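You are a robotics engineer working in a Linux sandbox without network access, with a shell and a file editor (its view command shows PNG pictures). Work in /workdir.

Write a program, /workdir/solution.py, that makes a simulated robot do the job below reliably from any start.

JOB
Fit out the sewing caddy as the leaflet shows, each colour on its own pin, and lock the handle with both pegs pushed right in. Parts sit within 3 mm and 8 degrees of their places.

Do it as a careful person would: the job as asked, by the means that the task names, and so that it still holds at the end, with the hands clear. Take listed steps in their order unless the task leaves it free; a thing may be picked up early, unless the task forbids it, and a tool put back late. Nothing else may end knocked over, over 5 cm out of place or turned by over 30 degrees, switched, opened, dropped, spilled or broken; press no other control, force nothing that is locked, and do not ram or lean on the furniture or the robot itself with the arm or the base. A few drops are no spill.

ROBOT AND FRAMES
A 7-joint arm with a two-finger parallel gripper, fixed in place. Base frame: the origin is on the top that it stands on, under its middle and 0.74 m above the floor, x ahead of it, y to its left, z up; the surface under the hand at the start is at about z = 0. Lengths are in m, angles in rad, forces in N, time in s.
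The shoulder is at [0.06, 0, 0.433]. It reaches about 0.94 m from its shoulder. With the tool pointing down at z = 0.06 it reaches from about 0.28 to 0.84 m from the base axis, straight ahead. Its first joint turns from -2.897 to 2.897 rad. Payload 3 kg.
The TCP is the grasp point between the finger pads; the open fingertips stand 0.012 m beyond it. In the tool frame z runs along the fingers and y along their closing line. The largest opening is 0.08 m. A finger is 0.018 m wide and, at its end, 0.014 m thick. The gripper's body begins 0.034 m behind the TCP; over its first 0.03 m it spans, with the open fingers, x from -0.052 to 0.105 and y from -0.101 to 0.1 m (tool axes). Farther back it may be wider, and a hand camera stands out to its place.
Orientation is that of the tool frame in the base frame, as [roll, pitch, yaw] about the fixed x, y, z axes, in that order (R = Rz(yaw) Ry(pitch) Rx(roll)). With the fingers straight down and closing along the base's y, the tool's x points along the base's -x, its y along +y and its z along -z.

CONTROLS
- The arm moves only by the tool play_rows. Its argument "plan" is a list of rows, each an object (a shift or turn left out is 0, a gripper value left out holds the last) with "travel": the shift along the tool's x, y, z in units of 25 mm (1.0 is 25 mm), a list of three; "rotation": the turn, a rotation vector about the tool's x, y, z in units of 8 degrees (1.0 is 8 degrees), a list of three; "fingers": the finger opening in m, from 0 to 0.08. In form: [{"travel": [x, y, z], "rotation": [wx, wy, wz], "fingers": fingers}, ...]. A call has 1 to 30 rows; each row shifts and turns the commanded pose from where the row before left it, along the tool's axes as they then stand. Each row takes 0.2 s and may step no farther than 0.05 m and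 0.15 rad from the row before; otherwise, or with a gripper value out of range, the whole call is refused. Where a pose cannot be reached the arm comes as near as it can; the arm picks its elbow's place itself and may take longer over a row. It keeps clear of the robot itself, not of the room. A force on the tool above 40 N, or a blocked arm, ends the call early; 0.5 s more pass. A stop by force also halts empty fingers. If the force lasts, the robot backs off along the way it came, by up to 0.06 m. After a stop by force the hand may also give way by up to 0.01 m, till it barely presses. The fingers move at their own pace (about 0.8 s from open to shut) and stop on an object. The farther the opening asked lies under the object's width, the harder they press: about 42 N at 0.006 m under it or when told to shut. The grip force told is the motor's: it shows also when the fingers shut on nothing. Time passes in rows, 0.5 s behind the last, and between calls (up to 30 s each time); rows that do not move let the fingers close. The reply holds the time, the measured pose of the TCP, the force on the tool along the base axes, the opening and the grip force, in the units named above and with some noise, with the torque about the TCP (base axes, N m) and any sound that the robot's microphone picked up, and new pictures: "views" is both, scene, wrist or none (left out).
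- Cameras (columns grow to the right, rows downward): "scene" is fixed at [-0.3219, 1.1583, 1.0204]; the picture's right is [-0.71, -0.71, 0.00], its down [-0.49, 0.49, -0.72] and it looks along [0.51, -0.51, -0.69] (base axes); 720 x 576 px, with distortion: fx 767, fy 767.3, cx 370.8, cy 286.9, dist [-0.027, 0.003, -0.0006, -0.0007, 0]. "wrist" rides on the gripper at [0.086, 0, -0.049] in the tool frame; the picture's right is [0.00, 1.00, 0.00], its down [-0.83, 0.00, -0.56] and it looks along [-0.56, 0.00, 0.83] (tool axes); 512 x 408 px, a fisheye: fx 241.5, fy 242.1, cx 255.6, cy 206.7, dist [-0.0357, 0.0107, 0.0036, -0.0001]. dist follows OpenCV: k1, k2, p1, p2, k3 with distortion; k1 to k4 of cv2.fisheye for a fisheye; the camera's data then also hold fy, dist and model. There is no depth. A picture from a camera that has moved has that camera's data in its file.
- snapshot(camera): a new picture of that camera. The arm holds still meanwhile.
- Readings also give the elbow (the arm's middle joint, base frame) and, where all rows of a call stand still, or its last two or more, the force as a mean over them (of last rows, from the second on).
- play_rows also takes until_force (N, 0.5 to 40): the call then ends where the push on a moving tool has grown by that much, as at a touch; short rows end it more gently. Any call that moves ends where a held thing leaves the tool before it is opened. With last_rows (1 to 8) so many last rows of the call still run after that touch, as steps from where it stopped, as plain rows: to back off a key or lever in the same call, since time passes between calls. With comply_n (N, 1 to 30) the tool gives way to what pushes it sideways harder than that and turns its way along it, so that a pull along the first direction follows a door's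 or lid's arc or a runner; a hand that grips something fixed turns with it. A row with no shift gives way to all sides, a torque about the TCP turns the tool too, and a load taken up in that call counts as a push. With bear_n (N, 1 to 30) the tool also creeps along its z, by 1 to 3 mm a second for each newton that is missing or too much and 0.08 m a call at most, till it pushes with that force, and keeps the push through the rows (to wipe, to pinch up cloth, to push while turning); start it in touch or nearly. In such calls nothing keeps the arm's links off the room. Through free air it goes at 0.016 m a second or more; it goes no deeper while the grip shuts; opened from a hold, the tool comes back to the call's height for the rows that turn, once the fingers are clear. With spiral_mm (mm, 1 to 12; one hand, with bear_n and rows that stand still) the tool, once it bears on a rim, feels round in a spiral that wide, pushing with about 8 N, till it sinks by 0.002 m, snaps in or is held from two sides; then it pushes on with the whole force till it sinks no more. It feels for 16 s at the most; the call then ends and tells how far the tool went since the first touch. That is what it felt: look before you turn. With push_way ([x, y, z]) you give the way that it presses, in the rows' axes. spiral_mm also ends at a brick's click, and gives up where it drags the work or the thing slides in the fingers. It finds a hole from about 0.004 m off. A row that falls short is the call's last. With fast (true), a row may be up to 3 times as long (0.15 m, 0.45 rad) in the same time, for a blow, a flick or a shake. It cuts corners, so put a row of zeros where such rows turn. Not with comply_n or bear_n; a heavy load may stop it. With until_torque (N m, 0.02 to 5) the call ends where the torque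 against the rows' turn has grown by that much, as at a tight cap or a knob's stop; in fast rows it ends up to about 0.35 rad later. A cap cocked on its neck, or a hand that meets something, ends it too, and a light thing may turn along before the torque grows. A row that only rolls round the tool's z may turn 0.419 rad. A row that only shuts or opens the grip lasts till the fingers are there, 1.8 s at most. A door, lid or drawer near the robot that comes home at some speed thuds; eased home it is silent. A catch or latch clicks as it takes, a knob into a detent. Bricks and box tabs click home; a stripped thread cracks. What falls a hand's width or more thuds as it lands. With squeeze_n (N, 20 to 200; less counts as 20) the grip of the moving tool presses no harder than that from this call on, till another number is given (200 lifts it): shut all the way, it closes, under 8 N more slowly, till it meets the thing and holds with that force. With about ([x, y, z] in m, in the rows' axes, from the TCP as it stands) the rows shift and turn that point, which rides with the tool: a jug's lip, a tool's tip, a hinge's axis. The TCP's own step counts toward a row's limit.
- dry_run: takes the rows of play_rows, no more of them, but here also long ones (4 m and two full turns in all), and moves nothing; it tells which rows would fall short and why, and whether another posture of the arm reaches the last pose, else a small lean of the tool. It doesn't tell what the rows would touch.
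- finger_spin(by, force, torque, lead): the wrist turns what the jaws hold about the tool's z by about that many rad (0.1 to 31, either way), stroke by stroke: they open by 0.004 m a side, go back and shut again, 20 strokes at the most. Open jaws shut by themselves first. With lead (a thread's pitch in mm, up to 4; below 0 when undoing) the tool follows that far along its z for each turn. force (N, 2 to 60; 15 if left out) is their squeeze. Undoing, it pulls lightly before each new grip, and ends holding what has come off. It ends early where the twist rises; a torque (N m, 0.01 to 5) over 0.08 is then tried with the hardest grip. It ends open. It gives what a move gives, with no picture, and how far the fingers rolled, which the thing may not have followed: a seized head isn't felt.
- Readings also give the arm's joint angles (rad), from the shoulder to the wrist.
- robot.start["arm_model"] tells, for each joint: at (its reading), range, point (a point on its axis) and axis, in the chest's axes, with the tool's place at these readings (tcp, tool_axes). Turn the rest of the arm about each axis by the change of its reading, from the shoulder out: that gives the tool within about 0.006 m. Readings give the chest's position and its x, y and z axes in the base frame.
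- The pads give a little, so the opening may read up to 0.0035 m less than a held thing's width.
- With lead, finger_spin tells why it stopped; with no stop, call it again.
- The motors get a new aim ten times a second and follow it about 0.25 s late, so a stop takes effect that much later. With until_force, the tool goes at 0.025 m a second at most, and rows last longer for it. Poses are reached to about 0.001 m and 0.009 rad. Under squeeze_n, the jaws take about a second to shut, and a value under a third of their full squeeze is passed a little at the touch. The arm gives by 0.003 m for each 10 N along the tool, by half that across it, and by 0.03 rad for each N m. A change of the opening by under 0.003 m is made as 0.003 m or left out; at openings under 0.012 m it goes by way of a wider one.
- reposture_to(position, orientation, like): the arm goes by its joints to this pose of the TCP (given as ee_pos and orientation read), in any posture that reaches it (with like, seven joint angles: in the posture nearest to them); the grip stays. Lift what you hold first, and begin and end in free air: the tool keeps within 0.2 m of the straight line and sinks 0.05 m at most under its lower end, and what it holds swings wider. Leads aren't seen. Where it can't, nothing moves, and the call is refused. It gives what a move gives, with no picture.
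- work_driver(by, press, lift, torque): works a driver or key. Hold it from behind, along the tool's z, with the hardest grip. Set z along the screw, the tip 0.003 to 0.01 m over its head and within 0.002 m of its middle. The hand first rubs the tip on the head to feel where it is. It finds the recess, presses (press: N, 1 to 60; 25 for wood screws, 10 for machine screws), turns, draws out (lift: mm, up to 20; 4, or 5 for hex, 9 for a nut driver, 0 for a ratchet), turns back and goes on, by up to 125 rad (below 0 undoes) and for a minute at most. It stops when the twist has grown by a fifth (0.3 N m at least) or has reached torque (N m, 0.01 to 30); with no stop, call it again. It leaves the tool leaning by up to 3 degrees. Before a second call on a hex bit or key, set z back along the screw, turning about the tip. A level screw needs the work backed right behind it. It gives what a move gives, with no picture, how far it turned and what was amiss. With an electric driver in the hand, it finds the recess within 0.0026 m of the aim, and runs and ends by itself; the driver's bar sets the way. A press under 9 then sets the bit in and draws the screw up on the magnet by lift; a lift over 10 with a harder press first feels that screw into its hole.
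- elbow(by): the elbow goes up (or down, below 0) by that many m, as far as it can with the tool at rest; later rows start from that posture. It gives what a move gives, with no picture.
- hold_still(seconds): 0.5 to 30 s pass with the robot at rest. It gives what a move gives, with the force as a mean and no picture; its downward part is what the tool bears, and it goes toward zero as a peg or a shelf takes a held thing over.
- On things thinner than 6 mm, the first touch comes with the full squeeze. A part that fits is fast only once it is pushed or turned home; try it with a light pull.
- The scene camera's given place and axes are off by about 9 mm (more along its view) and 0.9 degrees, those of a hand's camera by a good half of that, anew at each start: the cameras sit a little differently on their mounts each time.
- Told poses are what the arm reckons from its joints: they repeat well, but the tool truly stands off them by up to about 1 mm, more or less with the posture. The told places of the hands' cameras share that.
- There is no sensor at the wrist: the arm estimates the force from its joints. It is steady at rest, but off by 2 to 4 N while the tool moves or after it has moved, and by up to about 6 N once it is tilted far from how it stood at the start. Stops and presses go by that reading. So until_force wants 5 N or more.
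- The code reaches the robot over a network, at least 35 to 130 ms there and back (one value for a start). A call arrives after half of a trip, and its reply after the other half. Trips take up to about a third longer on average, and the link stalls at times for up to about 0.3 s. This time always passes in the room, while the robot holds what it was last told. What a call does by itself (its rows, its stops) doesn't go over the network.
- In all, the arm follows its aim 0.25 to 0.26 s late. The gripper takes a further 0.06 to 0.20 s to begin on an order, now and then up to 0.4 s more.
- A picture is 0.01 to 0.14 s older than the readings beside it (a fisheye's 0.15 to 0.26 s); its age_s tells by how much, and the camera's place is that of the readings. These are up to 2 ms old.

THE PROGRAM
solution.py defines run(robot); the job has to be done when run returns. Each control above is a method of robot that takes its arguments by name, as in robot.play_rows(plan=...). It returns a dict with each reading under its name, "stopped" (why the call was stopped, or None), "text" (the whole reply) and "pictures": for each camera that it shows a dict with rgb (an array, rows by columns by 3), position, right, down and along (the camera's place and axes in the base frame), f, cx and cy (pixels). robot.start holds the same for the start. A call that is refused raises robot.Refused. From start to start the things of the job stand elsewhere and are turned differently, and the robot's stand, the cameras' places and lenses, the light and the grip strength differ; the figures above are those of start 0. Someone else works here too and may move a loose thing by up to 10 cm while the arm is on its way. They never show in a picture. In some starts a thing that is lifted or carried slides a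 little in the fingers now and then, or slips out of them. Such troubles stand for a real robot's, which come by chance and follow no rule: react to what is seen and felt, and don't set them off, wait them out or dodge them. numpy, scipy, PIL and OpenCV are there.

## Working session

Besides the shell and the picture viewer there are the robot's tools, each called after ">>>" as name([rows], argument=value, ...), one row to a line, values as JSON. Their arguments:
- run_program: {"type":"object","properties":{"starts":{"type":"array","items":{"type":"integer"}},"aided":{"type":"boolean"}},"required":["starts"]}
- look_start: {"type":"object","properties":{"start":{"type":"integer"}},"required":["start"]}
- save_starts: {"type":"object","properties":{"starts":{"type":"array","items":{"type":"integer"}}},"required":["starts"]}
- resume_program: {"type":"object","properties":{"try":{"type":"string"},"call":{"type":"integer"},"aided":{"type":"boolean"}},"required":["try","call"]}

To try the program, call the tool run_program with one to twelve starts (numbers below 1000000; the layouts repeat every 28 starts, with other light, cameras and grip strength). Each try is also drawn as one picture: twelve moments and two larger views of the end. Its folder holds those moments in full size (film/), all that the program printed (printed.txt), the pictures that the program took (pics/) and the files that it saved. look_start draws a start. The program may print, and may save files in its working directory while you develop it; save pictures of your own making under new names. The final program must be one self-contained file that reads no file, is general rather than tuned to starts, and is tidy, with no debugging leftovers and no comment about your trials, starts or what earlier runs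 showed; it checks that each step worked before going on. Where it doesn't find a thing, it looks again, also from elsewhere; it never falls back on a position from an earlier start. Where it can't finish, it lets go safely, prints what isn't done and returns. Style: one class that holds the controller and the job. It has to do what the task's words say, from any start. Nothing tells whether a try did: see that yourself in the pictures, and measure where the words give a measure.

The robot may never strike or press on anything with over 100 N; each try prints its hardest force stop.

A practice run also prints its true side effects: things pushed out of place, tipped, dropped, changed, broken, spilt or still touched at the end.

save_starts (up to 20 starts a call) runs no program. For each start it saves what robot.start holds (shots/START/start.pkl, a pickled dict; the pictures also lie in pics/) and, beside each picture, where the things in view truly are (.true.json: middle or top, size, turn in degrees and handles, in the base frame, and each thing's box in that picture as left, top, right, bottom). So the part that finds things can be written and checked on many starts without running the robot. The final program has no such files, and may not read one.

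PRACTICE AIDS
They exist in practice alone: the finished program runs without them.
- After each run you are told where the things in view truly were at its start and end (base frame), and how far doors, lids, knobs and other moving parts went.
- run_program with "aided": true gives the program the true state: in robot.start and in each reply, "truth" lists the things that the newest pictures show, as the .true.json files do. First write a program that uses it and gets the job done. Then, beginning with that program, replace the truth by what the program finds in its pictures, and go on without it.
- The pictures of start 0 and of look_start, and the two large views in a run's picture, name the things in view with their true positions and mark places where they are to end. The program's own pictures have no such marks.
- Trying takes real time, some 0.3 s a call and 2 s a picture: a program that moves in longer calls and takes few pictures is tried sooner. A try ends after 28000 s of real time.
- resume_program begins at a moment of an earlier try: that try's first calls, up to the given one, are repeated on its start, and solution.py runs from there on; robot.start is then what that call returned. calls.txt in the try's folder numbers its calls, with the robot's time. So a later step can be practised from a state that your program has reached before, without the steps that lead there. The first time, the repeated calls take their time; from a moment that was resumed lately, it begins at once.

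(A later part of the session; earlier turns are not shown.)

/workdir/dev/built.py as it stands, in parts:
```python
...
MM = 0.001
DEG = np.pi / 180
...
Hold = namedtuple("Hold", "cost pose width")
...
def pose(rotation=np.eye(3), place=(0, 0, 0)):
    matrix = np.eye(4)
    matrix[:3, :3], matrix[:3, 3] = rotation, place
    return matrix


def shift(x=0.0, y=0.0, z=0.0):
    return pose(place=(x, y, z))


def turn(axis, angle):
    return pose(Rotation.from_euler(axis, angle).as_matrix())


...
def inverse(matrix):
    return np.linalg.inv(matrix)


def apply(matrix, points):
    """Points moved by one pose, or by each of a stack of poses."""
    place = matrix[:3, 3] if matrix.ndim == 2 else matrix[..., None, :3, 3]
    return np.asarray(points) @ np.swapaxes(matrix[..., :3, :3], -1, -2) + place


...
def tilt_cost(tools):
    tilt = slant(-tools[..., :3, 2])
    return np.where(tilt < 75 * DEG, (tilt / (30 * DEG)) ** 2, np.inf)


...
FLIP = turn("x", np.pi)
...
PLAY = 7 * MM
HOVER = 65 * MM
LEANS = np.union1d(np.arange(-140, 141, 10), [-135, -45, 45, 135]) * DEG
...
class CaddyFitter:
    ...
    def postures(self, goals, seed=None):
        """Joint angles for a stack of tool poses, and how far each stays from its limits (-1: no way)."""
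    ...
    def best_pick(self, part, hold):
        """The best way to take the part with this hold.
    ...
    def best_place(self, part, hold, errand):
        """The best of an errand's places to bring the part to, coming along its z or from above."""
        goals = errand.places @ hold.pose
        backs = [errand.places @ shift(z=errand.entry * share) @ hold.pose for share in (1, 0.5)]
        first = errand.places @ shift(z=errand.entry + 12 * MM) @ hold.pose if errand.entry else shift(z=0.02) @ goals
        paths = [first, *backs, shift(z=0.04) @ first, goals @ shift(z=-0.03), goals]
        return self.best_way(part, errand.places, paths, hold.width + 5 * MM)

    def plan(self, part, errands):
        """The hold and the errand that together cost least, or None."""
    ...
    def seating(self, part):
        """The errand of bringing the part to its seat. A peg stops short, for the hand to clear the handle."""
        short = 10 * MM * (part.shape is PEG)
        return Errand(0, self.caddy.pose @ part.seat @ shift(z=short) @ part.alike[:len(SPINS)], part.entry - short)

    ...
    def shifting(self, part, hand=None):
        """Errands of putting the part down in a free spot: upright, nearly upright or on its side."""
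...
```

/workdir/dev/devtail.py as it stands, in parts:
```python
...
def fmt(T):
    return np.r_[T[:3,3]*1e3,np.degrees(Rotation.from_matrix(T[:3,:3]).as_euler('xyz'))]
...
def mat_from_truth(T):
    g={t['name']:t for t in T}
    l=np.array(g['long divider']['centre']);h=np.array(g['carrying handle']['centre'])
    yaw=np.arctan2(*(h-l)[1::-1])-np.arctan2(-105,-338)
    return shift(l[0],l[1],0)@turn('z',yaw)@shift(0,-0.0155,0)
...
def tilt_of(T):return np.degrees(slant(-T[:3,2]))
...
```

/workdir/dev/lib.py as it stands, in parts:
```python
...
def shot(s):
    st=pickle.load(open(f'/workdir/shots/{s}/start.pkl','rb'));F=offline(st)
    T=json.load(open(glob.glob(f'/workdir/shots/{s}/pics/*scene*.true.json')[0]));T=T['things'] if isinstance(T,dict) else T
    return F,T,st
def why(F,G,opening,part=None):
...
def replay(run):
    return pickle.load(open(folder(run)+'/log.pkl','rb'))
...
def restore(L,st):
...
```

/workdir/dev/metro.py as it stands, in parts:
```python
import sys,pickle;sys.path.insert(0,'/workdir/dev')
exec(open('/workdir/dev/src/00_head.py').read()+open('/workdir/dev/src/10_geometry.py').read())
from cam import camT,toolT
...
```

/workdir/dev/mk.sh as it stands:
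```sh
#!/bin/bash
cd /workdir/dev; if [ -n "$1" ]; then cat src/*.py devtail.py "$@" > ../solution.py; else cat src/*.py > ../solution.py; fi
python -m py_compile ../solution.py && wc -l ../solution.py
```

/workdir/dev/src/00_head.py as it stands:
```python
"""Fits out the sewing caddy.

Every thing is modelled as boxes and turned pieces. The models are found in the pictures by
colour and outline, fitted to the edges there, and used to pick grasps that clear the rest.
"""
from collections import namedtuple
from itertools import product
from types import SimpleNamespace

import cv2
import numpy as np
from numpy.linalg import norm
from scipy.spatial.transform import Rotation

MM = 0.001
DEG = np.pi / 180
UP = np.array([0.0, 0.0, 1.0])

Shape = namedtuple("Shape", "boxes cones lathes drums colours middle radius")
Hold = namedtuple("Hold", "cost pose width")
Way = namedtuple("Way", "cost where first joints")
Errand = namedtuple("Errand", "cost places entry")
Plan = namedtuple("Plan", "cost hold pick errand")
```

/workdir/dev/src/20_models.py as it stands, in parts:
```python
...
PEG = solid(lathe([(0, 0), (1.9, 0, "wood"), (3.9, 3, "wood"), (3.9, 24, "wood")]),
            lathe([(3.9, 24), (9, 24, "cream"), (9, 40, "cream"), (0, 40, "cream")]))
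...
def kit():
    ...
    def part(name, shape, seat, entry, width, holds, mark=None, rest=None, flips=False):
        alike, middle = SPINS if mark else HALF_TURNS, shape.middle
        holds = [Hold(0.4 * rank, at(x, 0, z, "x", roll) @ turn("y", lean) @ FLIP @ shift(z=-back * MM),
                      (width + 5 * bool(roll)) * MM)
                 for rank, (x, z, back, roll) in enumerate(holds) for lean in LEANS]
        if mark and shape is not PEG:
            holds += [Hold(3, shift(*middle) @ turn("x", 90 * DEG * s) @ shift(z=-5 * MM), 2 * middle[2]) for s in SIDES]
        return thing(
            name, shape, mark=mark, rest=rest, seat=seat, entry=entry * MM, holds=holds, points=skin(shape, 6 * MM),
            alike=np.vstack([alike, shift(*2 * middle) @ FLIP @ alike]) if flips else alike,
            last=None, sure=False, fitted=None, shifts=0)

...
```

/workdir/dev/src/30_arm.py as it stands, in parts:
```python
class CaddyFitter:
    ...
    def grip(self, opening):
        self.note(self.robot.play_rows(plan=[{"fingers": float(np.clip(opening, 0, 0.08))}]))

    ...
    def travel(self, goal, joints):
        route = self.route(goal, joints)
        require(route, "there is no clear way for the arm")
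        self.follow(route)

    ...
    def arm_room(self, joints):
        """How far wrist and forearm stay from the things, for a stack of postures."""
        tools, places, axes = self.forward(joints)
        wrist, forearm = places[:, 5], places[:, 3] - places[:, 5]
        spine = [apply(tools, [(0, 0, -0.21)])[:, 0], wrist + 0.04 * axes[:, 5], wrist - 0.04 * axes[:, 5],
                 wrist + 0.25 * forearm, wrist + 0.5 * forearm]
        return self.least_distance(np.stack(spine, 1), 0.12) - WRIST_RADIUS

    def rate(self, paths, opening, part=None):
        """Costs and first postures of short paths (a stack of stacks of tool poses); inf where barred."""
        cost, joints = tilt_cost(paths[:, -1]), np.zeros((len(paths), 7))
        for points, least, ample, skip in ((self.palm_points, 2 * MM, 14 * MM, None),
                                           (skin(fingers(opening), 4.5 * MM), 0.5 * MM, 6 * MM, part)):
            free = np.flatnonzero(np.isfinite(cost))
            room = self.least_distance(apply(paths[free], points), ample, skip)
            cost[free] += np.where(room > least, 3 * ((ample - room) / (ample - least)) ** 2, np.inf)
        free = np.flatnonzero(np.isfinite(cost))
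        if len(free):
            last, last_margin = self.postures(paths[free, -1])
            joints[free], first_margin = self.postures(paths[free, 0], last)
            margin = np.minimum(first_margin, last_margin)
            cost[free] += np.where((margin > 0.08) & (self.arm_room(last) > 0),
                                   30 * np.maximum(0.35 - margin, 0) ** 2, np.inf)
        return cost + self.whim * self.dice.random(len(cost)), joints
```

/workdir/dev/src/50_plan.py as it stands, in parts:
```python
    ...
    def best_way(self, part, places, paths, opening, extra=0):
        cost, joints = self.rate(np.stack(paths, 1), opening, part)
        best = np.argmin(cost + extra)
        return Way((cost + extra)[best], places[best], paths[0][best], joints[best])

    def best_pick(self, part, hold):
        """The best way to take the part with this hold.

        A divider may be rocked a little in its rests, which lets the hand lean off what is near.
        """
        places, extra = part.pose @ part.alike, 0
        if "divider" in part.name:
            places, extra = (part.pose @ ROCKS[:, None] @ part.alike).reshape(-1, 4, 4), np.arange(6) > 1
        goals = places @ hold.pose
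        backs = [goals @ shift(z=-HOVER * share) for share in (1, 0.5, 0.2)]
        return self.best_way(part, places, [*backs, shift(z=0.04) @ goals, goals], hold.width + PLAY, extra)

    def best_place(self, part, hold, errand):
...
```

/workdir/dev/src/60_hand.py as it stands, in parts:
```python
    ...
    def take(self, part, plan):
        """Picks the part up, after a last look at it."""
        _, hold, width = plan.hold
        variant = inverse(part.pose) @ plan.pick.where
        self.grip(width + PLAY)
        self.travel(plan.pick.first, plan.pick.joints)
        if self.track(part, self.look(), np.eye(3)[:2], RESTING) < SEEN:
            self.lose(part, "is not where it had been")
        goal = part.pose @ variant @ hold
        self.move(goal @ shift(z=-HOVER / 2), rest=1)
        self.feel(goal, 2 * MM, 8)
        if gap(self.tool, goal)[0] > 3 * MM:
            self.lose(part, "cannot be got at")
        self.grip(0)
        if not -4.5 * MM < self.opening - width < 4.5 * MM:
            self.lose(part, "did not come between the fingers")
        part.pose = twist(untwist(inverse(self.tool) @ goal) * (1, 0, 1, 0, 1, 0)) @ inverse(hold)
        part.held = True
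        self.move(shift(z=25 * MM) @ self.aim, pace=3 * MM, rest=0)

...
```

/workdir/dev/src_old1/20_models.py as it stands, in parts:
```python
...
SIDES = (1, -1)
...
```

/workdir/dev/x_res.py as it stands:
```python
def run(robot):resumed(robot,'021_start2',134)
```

>>> resume_program(try="021_start2", call=331, aided=true)

```text
start 2: the program ran to its end; ended at 870 s after 60 calls; force stops 0; side effects: none; picture: runs/025_start2/film.png
truly, at the start (base frame, m): sewing caddy middle [0.49, -0.229, 0.042], turned -180.0 degrees; long divider middle [0.49, -0.384, 0.027], turned -180.0 degrees; cross divider middle [0.765, -0.323, 0.027], turned -90.0 degrees; cross divider middle [0.705, -0.323, 0.027], turned -90.0 degrees; red cotton reel middle [0.203, -0.305, 0.035], turned 85.0 degrees; orange cotton reel middle [0.291, -0.134, 0.035], turned 165.0 degrees; yellow cotton reel middle [0.215, -0.389, 0.035], turned -180.0 degrees; green cotton reel middle [0.269, -0.338, 0.035], turned 141.0 degrees; blue cotton reel middle [0.215, -0.239, 0.035], turned -180.0 degrees; purple cotton reel middle [0.28, -0.389, 0.035], turned -180.0 degrees; wound bobbin middle [0.15, -0.244, 0.015], turned -180.0 degrees; pincushion middle [0.175, -0.164, 0.038], turned -180.0 degrees; needle case middle [0.15, -0.379, 0.046], turned -180.0 degrees; steel thimble middle [0.15, -0.309, 0.021], turned -180.0 degrees; carrying handle middle [0.828, -0.278, 0.072], turned -90.0 degrees; locking peg middle [0.727, -0.085, 0.009], turned 65.0 degrees
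truly, at the end (base frame, m): sewing caddy middle [0.49, -0.228, 0.042], turned -180.0 degrees; long divider middle [0.49, -0.228, 0.047], turned 180.0 degrees; cross divider middle [0.532, -0.229, 0.047], turned 90.0 degrees; cross divider middle [0.448, -0.228, 0.047], turned -90.0 degrees; red cotton reel middle [0.592, -0.271, 0.055], turned -95.0 degrees; orange cotton reel middle [0.554, -0.272, 0.055], turned 11.0 degrees; yellow cotton reel middle [0.509, -0.271, 0.055], turned -135.0 degrees; green cotton reel middle [0.471, -0.271, 0.055], turned -146.0 degrees; blue cotton reel middle [0.426, -0.271, 0.055], turned 11.0 degrees; purple cotton reel middle [0.388, -0.271, 0.055], turned -122.0 degrees; wound bobbin middle [0.408, -0.186, 0.065], turned 90.0 degrees; pincushion middle [0.572, -0.186, 0.058], turned -120.0 degrees; needle case middle [0.508, -0.187, 0.066], turned 150.0 degrees; steel thimble middle [0.47, -0.187, 0.067], turned 49.0 degrees; carrying handle middle [0.49, -0.229, 0.088], turned 0.0 degrees; locking peg middle [0.727, -0.085, 0.009], turned 65.0 degrees
peg: there is no way to grasp the peg
peg: there is no way to grasp the peg
peg: there is no way to grasp the peg
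peg: there is no way to grasp the peg
peg: there is no way to grasp the peg
peg: there is no way to grasp the peg
peg: there is no way to grasp the peg
peg: there is no way to grasp the peg
peg: there is no way to grasp the peg
```

```bash
cd /workdir/dev; tail -60 ../runs/025_start2/trace.txt; cat /tmp/fake0.txt
```

```text
    track caddy  0.46 err[ 0.1 -0.4  0.5] tilt 0/0 dyaw -0.0 s8
    seat 0.52 [0.2 0.8 0.3] err[-0.7 -0.3  1.2] tilt 0/0 s9
  -> True cpu 5
== handle #23 t773 s10
  plan handle cpu 0 cost 0.0 hold [ 70.   0. 118. 180.   0.   0.] pick cost 0.0 tilt 0 errand 0.0
  take handle #23 t773 s11
    track handle  0.50 err[ 0.3 -0.6  0. ] tilt 0/0 dyaw -0.1 s12
    width 15.8 force 36.9
  insert handle #31 t790 s13
    track caddy  0.46 err[ 0.5 -0.7  0.3] tilt 0/0 dyaw 0.1 s14
    track handle held 0.50 err[-0.2  0.5  0.1] tilt 1/0 dyaw 0.1 s15
    track caddy  0.46 err[ 0.5 -0.6  0.2] tilt 0/0 dyaw 0.1 s16
    track handle held 0.50 err[0.5 0.3 0.2] tilt 0/0 dyaw 0.0 s17
      #39 play_rows stopped in row 27: the force on the tool changed by as much as was ask  F [2.6, 0.6, 0.7]
    release #39 t809 off [0.8 0.8 0.1] F [2.6, 0.6, 0.7]
    track caddy  0.44 err[ 0.7 -0.5  0.1] tilt 0/0 dyaw 0.1 s18
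    seat 0.53 [ 0.2 -0.4  0.8] err[ 0.6  0.8 -0.8] tilt 1/0 dyaw 0.0 s19
  -> True cpu 4
== peg #46 t822 s20
  search peg #46 t822 s21
    found s22 cpu 2
      peg 0.52 err[-418.6    5.8    0.4] tilt 92/1
  plan peg cpu 7 None
  make_way peg #59 t849 s23
  plan peg cpu 7 None
  recover #59 t849
  plan peg cpu 7 None
  make_way peg #61 t870 s24
  plan peg cpu 7 None
  recover #61 t870
  plan peg cpu 7 None
  make_way peg #61 t870 s25
  plan peg cpu 7 None
  recover #61 t870
  plan peg cpu 7 None
  make_way peg #61 t870 s26
  plan peg cpu 7 None
  recover #61 t870
  plan peg cpu 7 None
  make_way peg #61 t870 s27
  plan peg cpu 7 None
  recover #61 t870
  plan peg cpu 7 None
  make_way peg #61 t870 s28
  plan peg cpu 7 None
  recover #61 t870
  plan peg cpu 7 None
  make_way peg #61 t870 s29
  plan peg cpu 7 None
  recover #61 t870
  plan peg cpu 7 None
  make_way peg #61 t870 s30
  plan peg cpu 7 None
  recover #61 t870
  plan peg cpu 8 None
  make_way peg #61 t870 s31
  plan peg cpu 7 None
  recover #61 t870
  -> False cpu 136
END #61 t870 cpu 146
0 fitted 16 calls 458 looks 98 t 806 cpu 76 | handle 1+2.0(t40)+1.8+e7; DOWN [-60  35] t0; peg 1+4.8(t18)+1.4+e0 |  | 
1 fitted 16 calls 460 looks 98 t 813 cpu 81 | handle 0+1.0(t10)+0.1+e7; DOWN [-20  35] t0 |  | 
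2 fitted 16 calls 456 looks 98 t 810 cpu 79 | handle 0+0.4(t0)+0.0+e7; DOWN [-20  35] t0 |  | 
3 fitted 15 calls 425 looks 93 t 752 cpu 84 | handle 1+2.0(t40)+1.8+e7; DOWN [-60  35] t0 | {'orange reel take:load/peg': -1.5} | peg: there is no way to grasp the peg
4 fitted 16 calls 481 looks 104 t 857 cpu 94 | handle 1+2.0(t40)+1.8+e7; DOWN [-20  35] t0; peg 1+3.0(t41)+4.3+e8; DOWN [ 340 -105] t90 |  | 
5 fitted 10 calls 313 looks 66 t 553 cpu 104 | handle 0+1.0(t10)+0.1+e7; DOWN [-20  35] t0; needle case 0+0.1(t10)+0.1+e7; DOWN [-320 -145] t0; thimble 0+2.8(t22)+2.8+e10; thimble 0+3.4(t22)+3.0+e10; thimble 0+3.6(t22)+3.2+e10 |  | thimble: there is no clear way for the arm
6 fitted 16 calls 464 looks 102 t 823 cpu 71 | handle 0+1.0(t10)+0.1+e7; DOWN [ 0 35] t0; needle case 0+4.2(t30)+5.1+e0 |  | 
7 fitted 15 calls 467 looks 100 t 830 cpu 98 | tour 9; DOWN [-20  35] t0; thimble 0+2.6(t22)+2.8+e10; DOWN [-302 -189] t22; peg 2 views |  | peg: there is no way to grasp the peg
8 fitted 16 calls 471 looks 101 t 826 cpu 75 | handle 0+1.0(t10)+0.1+e7; DOWN [-20  35] t0 |  | 
9 fitted 16 calls 516 looks 110 t 916 cpu 101 | handle 1+1.9(t40)+1.8+e7; DOWN [-60  35] t0; DOWN [280 -65] t90; peg 0+1.9(t32)+2.8+e7; DOWN [283 -55] t90 |  | peg: there is no clear way for the arm
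10 fitted 16 calls 482 looks 106 t 849 cpu 79 | handle 0+1.0(t10)+0.1+e7; DOWN [ 0 35] t0; orange reel 0+3.3(t45)+3.8+e0; needle case 0+1.8(t20)+6.2+e0 |  | 
```

View /workdir/runs/025_start2/film.png

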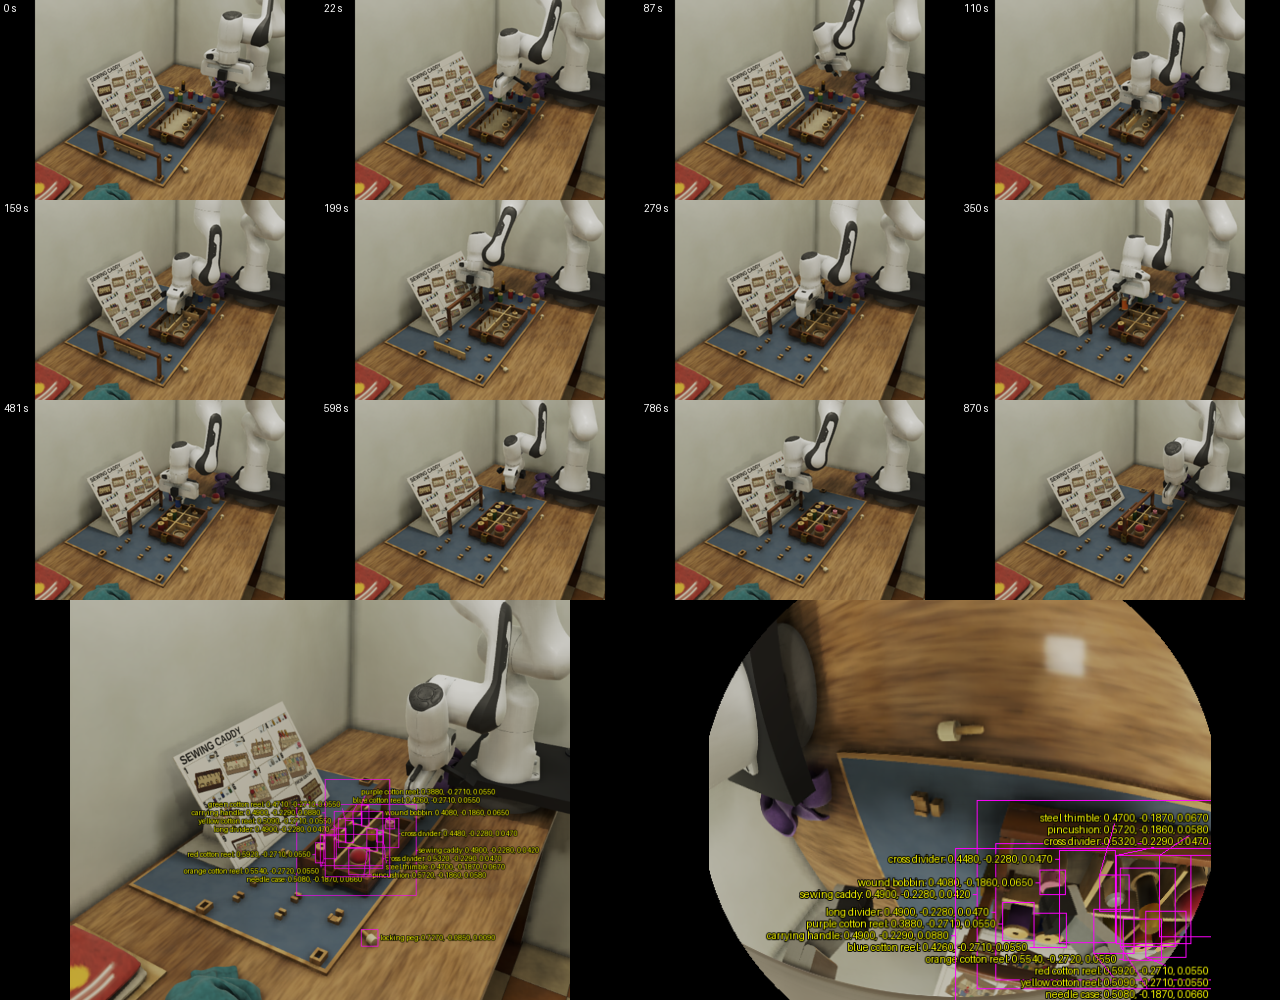

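```bash
cd /workdir/dev; cat t45.py; cat > t51.py <<'E'
from lib import *
L,S=replay('025_2');L0,_=replay('021_2');L[0]=L0[0]
F,V,items=restore(L,S[23]);p=items[0]
print(fmt(p.pose),'mat',fmt(inverse(F.mat.pose)@p.pose),apply(inverse(F.mat.pose)@p.pose,[(0,0,0),(0,0,.04)])*1e3)
for h in p.holds:
    G=p.pose@p.alike@h.pose;t=tilt_cost(G)
    if h.cost in (0,1.2000000000000002) and t.min()<3:
        w=F.best_pick(p,h)
        ks=np.argsort(t)[:1]
        print(fmt(h.pose).round(),'%.1f'%w.cost,[('%.0f'%tilt_of(G[k]),why(F,G[k],h.width+PLAY,p)) for k in ks])
E
OMP_NUM_THREADS=1 python t51.py
```

```text
from fake import *
F,goal=failed(int(sys.argv[1]));p=F.parts[int(sys.argv[2])];print(fmt(p.pose),fmt(inverse(F.mat.pose)@p.pose),'z',p.pose[:3,2],apply(p.pose,p.points)[:,2].min())
E=F.seating(p)
for h in p.holds:
    G=p.pose@p.alike@h.pose;t=tilt_cost(G);g=G[np.argmin(t)]
    if t.min()>2.5 or h.cost not in eval(sys.argv[3]):continue
    a=F.best_pick(p,h);b=F.best_place(p,h,E)
    print(fmt(h.pose).round(),'%.1f %.1f'%(a.cost,b.cost),why(F,g,h.width+PLAY,p)[:130])
[328.29 -76.83  10.07 177.01  88.17   3.83] mat [ 162.23 -291.66   10.62  178.91   88.22 -174.21] [[ 162.23 -291.66   10.62]
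 [ 201.93 -286.88    9.38]]
[ -3.   0.  34.  -0. -40. 180.] inf [('48', 'm0.60 q4 2.44 palm/table 3@[-52  17 -43]; palm/caddy -4@[ -20 -101  -55]; palm/peg 8@[-20   0 -34]; tips/mat 0@[  5 -26  12]; tips/table -2@[-9 26 12]')]
[ -4.   0.  34.  -0. -45. 180.] inf [('43', 'm0.53 q4 2.50 palm/caddy -4@[-20 -69 -66]; tips/mat 0@[  5 -26  12]; tips/table -2@[-9 26 12]')]
[ -4.   0.  35.  -0. -50. 180.] inf [('38', 'm0.47 q4 2.56 palm/caddy -4@[-20 -90 -66]; tips/mat 0@[  5 -26  12]; tips/table -2@[-9 26 12]')]
[ -4.   0.  36.  -0. -60. 180.] inf [('28', 'm0.36 q4 2.67 palm/caddy 4@[ -20 -101  -66]; tips/mat -0@[  9 -26  12]; tips/table -1@[-9 26 12]')]
[ -5.   0.  36.  -0. -70. 180.] inf [('18', 'm0.26 q4 2.77 tips/mat 0@[  9 -26  12]; tips/table -0@[-9 26 12]')]
[ -5.   0.  37.  -0. -80. 180.] inf [('8', 'm0.19 q4 2.85 tips/mat 0@[  9 -26   8]; tips/table 1@[-9 26 12]')]
[ -5.   0.  38. 180. -90.   0.] inf [('2', 'm-1.00 q4 2.88 tips/mat 0@[  9 -26   8]')]
[ -5.   0.  39. 180. -80.   0.] inf [('12', 'm-1.00 q4 2.92 tips/mat 0@[  9 -26   8]; tips/table 1@[ 9 26 12]')]
[ -5.   0.  40. 180. -70.   0.] inf [('22', 'm-1.00 q4 2.96 tips/mat 0@[  9 -26   3]; tips/table -0@[ 9 26 12]')]
[ -4.   0.  40. 180. -60.   0.] inf [('32', 'm-1.00 q4 2.96 palm/mat -0@[108 -13 -59]; palm/table -2@[108  13 -48]; tips/mat 0@[  9 -26   3]; tips/table -1@[ 9 26 12]')]
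[ -4.   0.  41. 180. -50.   0.] inf [('42', 'm-1.00 q4 2.92 palm/mat -1@[ 97 -13 -80]; palm/table -23@[108  13 -48]; palm/pedestal 3@[  44    6 -158]; tips/mat -0@[  9 -26  -1]; tips/table -2@[ 9 26 12]')]
[ -4.   0.  42. 180. -45.   0.] inf [('47', 'm-1.00 q4 2.90 palm/mat 1@[ 87 -13 -80]; palm/table -25@[ 97 -13 -48]; palm/rests 5@[ 20 -73 -34]; palm/pedestal -5@[  44    6 -158]; tips/mat 0@[  9 -26  -1]; tips/table -2@[ 9 26 12]')]
[ -3.   0.  42. 180. -40.   0.] inf [('52', 'm-1.00 q4 2.87 palm/mat 2@[ 80 -10 -96]; palm/table -24@[ 87 -13 -48]; palm/rests 1@[ 20 -73 -34]; palm/pedestal -10@[  41   16 -158]; tips/mat -0@[ 10 -28  -6]; tips/table -2@[ 9 26 12]')]
[  3.   0.  42. 180.  40.   0.] inf [('52', 'm-1.00 q4 2.87 palm/mat 1@[-52  17 -62]; palm/table -2@[-52 -17 -43]; palm/rests 1@[-20  73 -34]; palm/pedestal -10@[ -39  -21 -158]; tips/mat -0@[-10  28  -6]; tips/table -2@[ -9 -26  12]')]
[  4.   0.  42. 180.  45.   0.] inf [('47', 'm-1.00 q4 2.90 palm/mat 2@[-52  17 -43]; palm/table 4@[-52 -17 -43]; palm/rests 5@[-20  73 -34]; palm/pedestal -11@[ -50  -71 -150]; tips/mat 0@[-9 26 -1]; tips/table -2@[ -9 -26  12]')]
[  4.   0.  41. 180.  50.   0.] inf [('42', 'm-1.00 q4 2.92 palm/mat 3@[-52  17 -43]; palm/pedestal -13@[ -67  -57 -150]; tips/mat -0@[-9 26 -1]; tips/table -2@[ -9 -26  12]')]
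[  4.   0.  40. 180.  60.   0.] inf [('32', 'm-1.00 q4 3.01 palm/pedestal -0@[ -73  -37 -150]; tips/mat 0@[-9 26  3]; tips/table -1@[ -9 -26  12]')]
[  5.   0.  40. 180.  70.   0.] inf [('22', 'm-1.00 q4 2.97 tips/mat 0@[-9 26  3]; tips/table -0@[ -9 -26  12]')]
[  5.   0.  39. 180.  80.   0.] inf [('12', 'm-1.00 q4 2.91 tips/mat 0@[-9 26  8]; tips/table 1@[ -9 -26  12]')]
[  5.   0.  38. 180.  90.   0.] inf [('2', 'm-1.00 q4 2.88 tips/mat 0@[-9 26  8]')]
[  5.   0.  37.  -0.  80. 180.] inf [('8', 'm0.20 q4 2.84 tips/mat 0@[-9 26  8]; tips/table 1@[  9 -26  12]')]
[  5.   0.  36.  -0.  70. 180.] inf [('18', 'm0.27 q4 2.77 tips/mat 0@[-9 26 12]; tips/table -0@[  9 -26  12]')]
[  4.   0.  36.  -0.  60. 180.] inf [('28', 'm0.36 q4 2.67 palm/table 5@[108 -13 -48]; palm/caddy 4@[ 20 101 -66]; tips/mat -0@[-9 26 12]; tips/table -1@[  9 -26  12]')]
[  4.   0.  35.  -0.  50. 180.] inf [('38', 'm0.47 q4 2.56 palm/table -16@[108 -13 -48]; palm/caddy -4@[ 20  90 -66]; tips/mat 0@[-5 26 12]; tips/table -2@[  9 -26  12]')]
[  4.   0.  34.  -0.  45. 180.] inf [('43', 'm0.52 q4 2.50 palm/table -24@[108  13 -48]; palm/caddy -4@[ 20  69 -66]; tips/mat 0@[-5 26 12]; tips/table -2@[  9 -26  12]')]
[  3.   0.  34.  -0.  40. 180.] inf [('48', 'm0.51 q4 2.44 palm/table -22@[ 97  13 -48]; palm/caddy -4@[ 20 101 -55]; palm/peg 8@[ 20   0 -34]; tips/mat 0@[-5 26 12]; tips/table -2@[  9 -26  12]')]
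[ -5.   0.  35.  -0. -40. 180.] inf [('48', 'm0.59 q4 2.45 palm/table 4@[-52  17 -43]; palm/caddy -4@[ -10 -101  -66]; tips/mat 1@[  0 -26  12]; tips/table -0@[-9 26 12]')]
[ -5.   0.  36.  -0. -45. 180.] inf [('43', 'm0.53 q4 2.51 palm/caddy -4@[-20 -69 -66]; tips/mat 0@[  5 -26  12]; tips/table -0@[-9 26 12]')]
[ -6.   0.  36.  -0. -50. 180.] inf [('38', 'm0.47 q4 2.57 palm/caddy -4@[ -20 -101  -66]; tips/mat 0@[  5 -26  12]; tips/table 0@[-9 26 12]')]
[ -6.   0.  37.  -0. -60. 180.] inf [('28', 'm0.35 q4 2.68 palm/caddy 7@[ -20 -101  -66]; tips/mat 0@[  5 -26  12]; tips/table 1@[-9 26 12]')]
[ -7.   0.  38.  -0. -70. 180.] inf [('18', 'm0.25 q4 2.78 tips/mat -0@[  9 -26  12]')]
[ -7.   0.  40.  -0. -80. 180.] inf [('8', 'm0.18 q4 2.86 tips/mat -0@[  9 -26  12]')]
[ -8.   0.  41. 180. -90.   0.] inf [('2', 'm-1.00 q4 2.90 tips/mat 0@[  9 -26   8]')]
[ -7.   0.  42. 180. -80.   0.] inf [('12', 'm-1.00 q4 2.93 tips/mat -0@[  9 -26   8]')]
[ -7.   0.  44. 180. -70.   0.] inf [('22', 'm-1.00 q4 2.97 tips/mat -0@[  9 -26   8]; tips/table 2@[ 9 26 12]')]
[ -6.   0.  45. 180. -60.   0.] inf [('32', 'm-1.00 q4 2.97 palm/mat 0@[108 -13 -59]; palm/table -0@[108  13 -48]; tips/mat -0@[  9 -26   3]; tips/table 1@[ 9 26 12]')]
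[ -6.   0.  46. 180. -50.   0.] inf [('42', 'm-1.00 q4 2.93 palm/mat 1@[ 87 -13 -69]; palm/table -21@[108  13 -48]; palm/pedestal 1@[  44    6 -158]; tips/mat -0@[  9 -26   3]; tips/table -0@[ 9 26 12]')]
[ -5.   0.  46. 180. -45.   0.] inf [('47', 'm-1.00 q4 2.91 palm/mat -0@[ 87 -13 -80]; palm/table -24@[108  13 -59]; palm/rests 6@[ 20 -73 -34]; palm/pedestal -10@[  44    6 -158]; tips/mat -0@[  9 -26   3]; tips/table -0@[ 9 26 12]')]
[ -5.   0.  47. 180. -40.   0.] inf [('52', 'm-1.00 q4 2.88 palm/mat 1@[ 76 -13 -80]; palm/table -24@[ 87  13 -48]; palm/rests 2@[ 20 -73 -34]; palm/pedestal -14@[  36   26 -158]; tips/mat -1@[  9 -26  -1]; tips/table -1@[ 9 26 12]')]
[  5.   0.  47. 180.  40.   0.] inf [('52', 'm-1.00 q4 2.88 palm/mat 1@[-52  17 -52]; palm/table -0@[-52 -17 -43]; palm/rests 2@[-20  73 -34]; palm/pedestal -14@[ -39  -21 -158]; tips/mat -1@[-9 26 -1]; tips/table -1@[ -9 -26  12]')]
[  5.   0.  46. 180.  45.   0.] inf [('47', 'm-1.00 q4 2.91 palm/mat 2@[-52  17 -43]; palm/table 6@[-52 -17 -43]; palm/rests 6@[-20  73 -34]; palm/pedestal -13@[ -50  -71 -150]; tips/mat -0@[-9 26  3]; tips/table -0@[ -9 -26  12]')]
[  6.   0.  46. 180.  50.   0.] inf [('42', 'm-1.00 q4 2.93 palm/mat 4@[-52  17 -43]; palm/pedestal -15@[ -59  -65 -150]; tips/mat -0@[-9 26  3]; tips/table -0@[ -9 -26  12]')]
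[  6.   0.  45. 180.  60.   0.] inf [('32', 'm-1.00 q4 2.97 palm/pedestal -3@[ -73  -37 -140]; tips/mat -0@[-9 26  3]; tips/table 1@[ -9 -26  12]')]
[  7.   0.  44. 180.  70.   0.] inf [('22', 'm-1.00 q4 2.98 tips/mat -0@[-9 26  8]; tips/table 2@[ -9 -26  12]')]
[  7.   0.  42. 180.  80.   0.] inf [('12', 'm-1.00 q4 2.93 tips/mat -0@[-9 26  8]')]
[  8.   0.  41. 180.  90.   0.] inf [('2', 'm-1.00 q4 2.89 tips/mat 0@[-9 26  8]')]
[  7.   0.  40.  -0.  80. 180.] inf [('8', 'm0.18 q4 2.85 tips/mat -0@[-9 26 12]')]
[  7.   0.  38.  -0.  70. 180.] inf [('18', 'm0.26 q4 2.78 tips/mat -0@[-9 26 12]')]
[  6.   0.  37.  -0.  60. 180.] inf [('28', 'm0.36 q4 2.68 palm/table 7@[108 -13 -48]; palm/caddy 7@[ 20 101 -66]; tips/mat 0@[-5 26 12]; tips/table 1@[  9 -26  12]')]
[  6.   0.  36.  -0.  50. 180.] inf [('38', 'm0.47 q4 2.57 palm/table -14@[108 -13 -48]; palm/caddy -4@[ 20 101 -66]; tips/mat 0@[-5 26 12]; tips/table 0@[  9 -26  12]')]
[  5.   0.  36.  -0.  45. 180.] inf [('43', 'm0.52 q4 2.51 palm/table -24@[108 -13 -48]; palm/caddy -4@[ 20  69 -66]; tips/mat 0@[-5 26 12]; tips/table -0@[  9 -26  12]')]
[  5.   0.  35.  -0.  40. 180.] inf [('48', 'm0.51 q4 2.45 palm/table -24@[ 97  13 -48]; palm/caddy -4@[ 10 101 -66]; tips/mat 1@[ 0 26 12]; tips/table -0@[  9 -26  12]')]<sys>:0: UserWarning: Gimbal lock detected. Setting third angle to zero since it is not possible to uniquely determine all angles.
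```

```bash
cd /workdir/dev; tail -18 ../runs/025_start2/calls.txt | cut -c1-150; cat > t52.py <<'E'
from lib import *
for n in range(28):
    F,T,st=shot(n);M=mat_from_truth(T)
    print(n,[(np.round(apply(inverse(M),t['centre'])*1e3).astype(int).tolist(),t['tilt'],round(t['yaw']-np.degrees(np.arctan2(M[1,0],M[0,0])))%360) for t in T if 'peg' in t['name']],end='; ')
E
python t52.py; cat /tmp/fake0.txt | tail -n +12
```

```text
374 819.5 s reposture_to
375 820.7 s play_rows
376 821.7 s play_rows
377 823.3 s play_rows
378 825.7 s reposture_to
379 826.9 s play_rows
380 827.9 s play_rows
381 834.0 s reposture_to
382 835.3 s play_rows
383 836.3 s play_rows
384 839.4 s reposture_to
385 840.6 s play_rows
386 841.6 s play_rows
387 846.7 s reposture_to
388 848.0 s play_rows
389 849.0 s play_rows
390 866.7 s play_rows
391 869.8 s play_rows
0 [([-221, -185, 22], 18, 124)]; 1 [([-235, -161, 18], 9, 201)]; 2 [([-238, -283, 9], 1, 245)]; 3 [([-232, -310, 9], 1, 73)]; 4 [([-255, -228, 18], 63, 102)]; 5 [([-222, -256, 18], 9, 188)]; 6 [([-221, -204, 26], 4, 180)]; 7 [([-229, -298, 9], 2, 211)]; 8 [([-237, -255, 18], 9, 197)]; 9 [([-221, -204, 26], 4, 180)]; 10 [([-237, -242, 18], 9, 75)]; 11 [([-233, -236, 18], 9, 213)]; 12 [([-221, -204, 26], 4, 180)]; 13 [([-222, -204, 26], 4, 180)]; 14 [([-221, -204, 26], 4, 180)]; 15 [([-221, -204, 26], 4, 180)]; 16 [([-236, -272, 9], 9, 3)]; 17 [([-253, -246, 18], 9, 9)]; 18 [([-221, -204, 26], 4, 180)]; 19 [([-233, -259, 13], 18, 278)]; 20 [([-275, -304, 9], 175, 359)]; 21 [([-242, -168, 18], 9, 35)]; 22 [([-241, -283, 9], 1, 115)]; 23 [([-238, -183, 22], 13, 73)]; 24 [([-229, -259, 13], 15, 267)]; 25 [([-221, -204, 26], 4, 180)]; 26 [([-219, -240, 18], 9, 204)]; 27 [([-243, -258, 18], 9, 181)]; 11 fitted 10 calls 536 looks 110 t 926 cpu 267 |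 handle 1+2.0(t40)+1.8+e7; DOWN [-60  35] t0; thimble 0+1.3(t12)+0.9+e16; DOWN [246 -35] t90; thimble 0+0.2(t0)+0.2+e24; DOWN [252 -45] t90; thimble 0+0.2(t0)+0.2+e32; DOWN [252 -45] t90; thimble 0+0.2(t0)+0.2+e40; DOWN [252 -45] t90; thimble 0+0.2(t0)+0.2+e48; DOWN [252 -45] t90; thimble 0+0.2(t0)+0.2+e56; DOWN [252 -45] t90; thimble 0+0.2(t0)+0.2+e64; DOWN [252 -45] t90; thimble 0+0.2(t0)+0.2+e72; DOWN [252 -45] t90; thimble 0+0.2(t0)+0.2+e80; DOWN [252 -45] t90 |  | 
12 fitted 0 calls 35 looks 10 t 53 cpu 15 |  |  | long divider: there is no way to grasp the long divider
```

```bash
cd /workdir/dev; python - <<'E'
s=open('src/20_models.py').read()
s=s.replace("""        if mark and shape is not PEG:
            holds += [Hold(3, shift(*middle) @ turn("x", 90 * DEG * s) @ shift(z=-5 * MM), 2 * middle[2]) for s in SIDES]
""","""        if mark:
            holds += [Hold(3, shift(*middle) @ turn("x", 90 * DEG * s) @ shift(z=-5 * MM), 2 * middle[2]) for s in SIDES]
        if shape is PEG:
            holds += [Hold(3, shift(z=11 * MM) @ turn("y", lean) @ FLIP @ shift(z=-7 * MM), 7.8 * MM) for lean in LEANS]
""")
open('src/20_models.py','w').write(s)
E
cat > t51.py <<'E'
from lib import *
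L,S=replay('025_2')
F,V,items=restore(L,S[23]);p=items[0]
r=F.plan(p,[F.seating(p),*F.shifting(p)]);print(r and (r.cost,fmt(r.hold.pose),r.hold.width,r.pick.cost,r.errand.cost))
E
OMP_NUM_THREADS=1 python t51.py; echo "def run(robot):resumed(robot,'025_start2',23)" > x_res.py; ./mk.sh x_res.py
```

```text
None
1452 ../solution.py
```

```bash
cd /workdir/dev; cat > t51.py <<'E'
from lib import *
import warnings;warnings.simplefilter('ignore')
L,S=replay('025_2')
F,V,items=restore(L,S[23]);p=items[0]
for h in p.holds:
    G=p.pose@p.alike@h.pose;t=tilt_cost(G)
    if h.cost==3 and t.min()<.5:
        w=F.best_pick(p,h)
        ks=np.argsort(t)[:1]
        print(fmt(h.pose).round(),h.width,'%.1f'%w.cost,[('%.0f'%tilt_of(G[k]),why(F,G[k],h.width+PLAY,p)) for k in ks])
        if np.isfinite(w.cost):print([round(F.best_place(p,h,e).cost,1) for e in F.shifting(p)])
E
OMP_NUM_THREADS=1 python t51.py
```

```text
[ 0.  5. 20. 90.  0.  0.] 0.04 inf [('2', 'm0.03 q4 2.86 tips/table 2@[-9 38 12]')]
[  0.  -5.  20. -90.   0.   0.] 0.04 inf [('2', 'm0.03 q4 2.86 tips/table 2@[  9 -38  12]')]
[ -7.   0.   9.  -0. -70. 180.] 0.0078 inf [('18', 'm0.32 q4 2.72 palm/caddy -4@[-20 -94 -34]')]
[ -7.   0.  10.  -0. -80. 180.] 0.0078 inf [('8', 'm0.24 q4 2.80 palm/caddy -0@[ -20 -101  -45]')]
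[ -7.   0.  11. 180. -90.   0.] 0.0078 inf [('2', 'm0.06 q4 2.85 ')]
[ -7.   0.  12. 180. -80.   0.] 0.0078 inf [('12', 'm-1.00 q4 2.88 ')]
[  7.   0.  12. 180.  80.   0.] 0.0078 inf [('12', 'm-1.00 q4 2.87 ')]
[  7.   0.  11. 180.  90.   0.] 0.0078 inf [('2', 'm0.05 q4 2.84 ')]
[  7.   0.  10.  -0.  80. 180.] 0.0078 inf [('8', 'm0.24 q4 2.79 palm/caddy -0@[ 20 101 -45]')]
[  7.   0.   9.  -0.  70. 180.] 0.0078 inf [('18', 'm0.32 q4 2.71 palm/caddy -4@[ 20  94 -34]')]
```

```bash
cd /workdir/dev; cat > t53.py <<'E'
from lib import *
F,T,st=shot(2);print(F.limits.T)
for r in (.24,.26,.28,.30,.32):
  for tilt in (0,10,20):
    G=shift(.06+r,0,.014)@turn('y',-tilt*DEG)@turn('y',np.pi)
    j,m=F.postures(G[None]);print(r,tilt,j[0],m)
E
python t53.py
```

```text
[[-2.86 -1.73 -2.86  0.47 -2.86 -0.58 -3.65]
 [ 2.86  1.73  2.86  3.04  2.86  3.12  2.08]]
0.24 0 [-0.    0.81 -0.    2.89  0.   -0.56 -0.  ] [0.02]
0.24 10 [-0.    0.92  0.    2.93 -0.   -0.58 -0.  ] [-1.]
0.24 20 [-0.    1.    0.    3.   -0.   -0.58 -0.  ] [-1.]
0.26 0 [-0.    0.79 -0.    2.85  0.   -0.49 -0.  ] [0.08]
0.26 10 [-0.    0.9   0.    2.89 -0.   -0.58 -0.  ] [-1.]
0.26 20 [-0.    0.98  0.    2.95 -0.   -0.58 -0.  ] [-1.]
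0.28 0 [-0.    0.76 -0.    2.81  0.   -0.43 -0.  ] [0.14]
0.28 10 [-0.    0.87  0.    2.84 -0.   -0.58 -0.  ] [-1.]
0.28 20 [-0.    0.96  0.    2.9  -0.   -0.58 -0.  ] [-1.]
0.3 0 [-0.    0.75 -0.    2.77  0.   -0.37 -0.  ] [0.2]
0.3 10 [-0.    0.85  0.    2.8  -0.   -0.58 -0.  ] [-1.]
0.3 20 [-0.    0.94  0.    2.85 -0.   -0.58 -0.  ] [-1.]
0.32 0 [-0.    0.74 -0.    2.72  0.   -0.32 -0.  ] [0.26]
0.32 10 [-0.    0.83  0.    2.76 -0.   -0.58 -0.  ] [-1.]
0.32 20 [-0.    0.93  0.    2.8  -0.   -0.58 -0.  ] [-1.]
```

```bash
cd /workdir/dev; python - <<'E'
import re
def sub(f,a,b):
    s=open('src/'+f).read();assert s.count(a)==1,(f,a,s.count(a));open('src/'+f,'w').write(s.replace(a,b))
sub('00_head.py','"cost where first joints"','"cost where first joints opening"')
sub('50_plan.py','places[best], paths[0][best], joints[best])','places[best], paths[0][best], joints[best], opening)')
sub('50_plan.py','''        backs = [goals @ shift(z=-HOVER * share) for share in (1, 0.5, 0.2)]
        return self.best_way(part, places, [*backs, shift(z=0.04) @ goals, goals], hold.width + PLAY, extra)
''','''        paths = [*(goals @ shift(z=-HOVER * share) for share in (1, 0.5, 0.2)), shift(z=0.04) @ goals, goals]
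        way = self.best_way(part, places, paths, hold.width + PLAY, extra)
        return way if np.isfinite(way.cost) else self.best_way(part, places, paths, hold.width + PLAY / 2, extra + 3)
''')
sub('60_hand.py','self.grip(width + PLAY)\n        self.travel(plan.pick','self.grip(plan.pick.opening)\n        self.travel(plan.pick')
sub('30_arm.py','''np.where((margin > 0.08) & (self.arm_room(last) > 0),
                                   30 * np.maximum(0.35 - margin, 0) ** 2, np.inf)''','''np.where((margin > 0.025) & (self.arm_room(last) > 0),
                                   30 * np.maximum(0.35 - margin, 0) ** 2 + 4 * (margin < 0.08), np.inf)''')
E
cat > ed.py <<'E'
def sub(f,a,b):
    import glob
    f=glob.glob('/workdir/dev/src/'+f+'*')[0]
    s=open(f).read();assert s.count(a)==1,(f,a,s.count(a));open(f,'w').write(s.replace(a,b))
E
cat > t51.py <<'E'
from lib import *
L,S=replay('025_2')
F,V,items=restore(L,S[23]);p=items[0]
r=F.plan(p,[F.seating(p),*F.shifting(p)]);print(r and (r.cost,fmt(r.hold.pose),r.hold.width,r.pick.cost,r.pick.opening,r.errand.cost))
E
OMP_NUM_THREADS=1 python t51.py; ./mk.sh x_res.py
```

```text
(np.float64(15.4969799640348), array([  7.39,   0.  ,  36.7 ,  -0.  ,  80.  , 180.  ]), 0.018000000000000002, np.float64(6.746780258305379), 0.021500000000000002, 7.0)
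1453 ../solution.py
```

>>> resume_program(try="025_start2", call=389, aided=true)

```text
start 2: the program ran to its end; ended at 1518 s after 299 calls; force stops 0; side effects: none; picture: runs/026_start2/film.png
truly, at the start (base frame, m): sewing caddy middle [0.49, -0.229, 0.042], turned -180.0 degrees; long divider middle [0.49, -0.384, 0.027], turned -180.0 degrees; cross divider middle [0.765, -0.323, 0.027], turned -90.0 degrees; cross divider middle [0.705, -0.323, 0.027], turned -90.0 degrees; red cotton reel middle [0.203, -0.305, 0.035], turned 85.0 degrees; orange cotton reel middle [0.291, -0.134, 0.035], turned 165.0 degrees; yellow cotton reel middle [0.215, -0.389, 0.035], turned -180.0 degrees; green cotton reel middle [0.269, -0.338, 0.035], turned 141.0 degrees; blue cotton reel middle [0.215, -0.239, 0.035], turned -180.0 degrees; purple cotton reel middle [0.28, -0.389, 0.035], turned -180.0 degrees; wound bobbin middle [0.15, -0.244, 0.015], turned -180.0 degrees; pincushion middle [0.175, -0.164, 0.038], turned -180.0 degrees; needle case middle [0.15, -0.379, 0.046], turned -180.0 degrees; steel thimble middle [0.15, -0.309, 0.021], turned -180.0 degrees; carrying handle middle [0.828, -0.278, 0.072], turned -90.0 degrees; locking peg middle [0.727, -0.085, 0.009], turned 65.0 degrees
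truly, at the end (base frame, m): sewing caddy middle [0.489, -0.228, 0.042], turned -180.0 degrees; long divider middle [0.489, -0.229, 0.047], turned 180.0 degrees; cross divider middle [0.531, -0.229, 0.047], turned 90.0 degrees; cross divider middle [0.447, -0.228, 0.047], turned -90.0 degrees; red cotton reel middle [0.591, -0.271, 0.055], turned -95.0 degrees; orange cotton reel middle [0.552, -0.272, 0.055], turned 11.0 degrees; yellow cotton reel middle [0.508, -0.271, 0.055], turned -135.0 degrees; green cotton reel middle [0.47, -0.271, 0.055], turned -146.0 degrees; blue cotton reel middle [0.425, -0.271, 0.055], turned 11.0 degrees; purple cotton reel middle [0.387, -0.271, 0.055], turned -122.0 degrees; wound bobbin middle [0.406, -0.186, 0.065], turned 90.0 degrees; pincushion middle [0.571, -0.187, 0.058], turned -120.0 degrees; needle case middle [0.507, -0.187, 0.066], turned 150.0 degrees; steel thimble middle [0.469, -0.187, 0.067], turned 49.0 degrees; carrying handle middle [0.488, -0.229, 0.088], turned 0.0 degrees; locking peg middle [0.636, -0.228, 0.045], turned 0.0 degrees
solution.py:1412: UserWarning: Gimbal lock detected. Setting third angle to zero since it is not possible to uniquely determine all angles.
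  if after:after(F,r,*a)
peg: the arm cannot take up that posture
peg: the peg does not go in
peg: the peg does not go in
```

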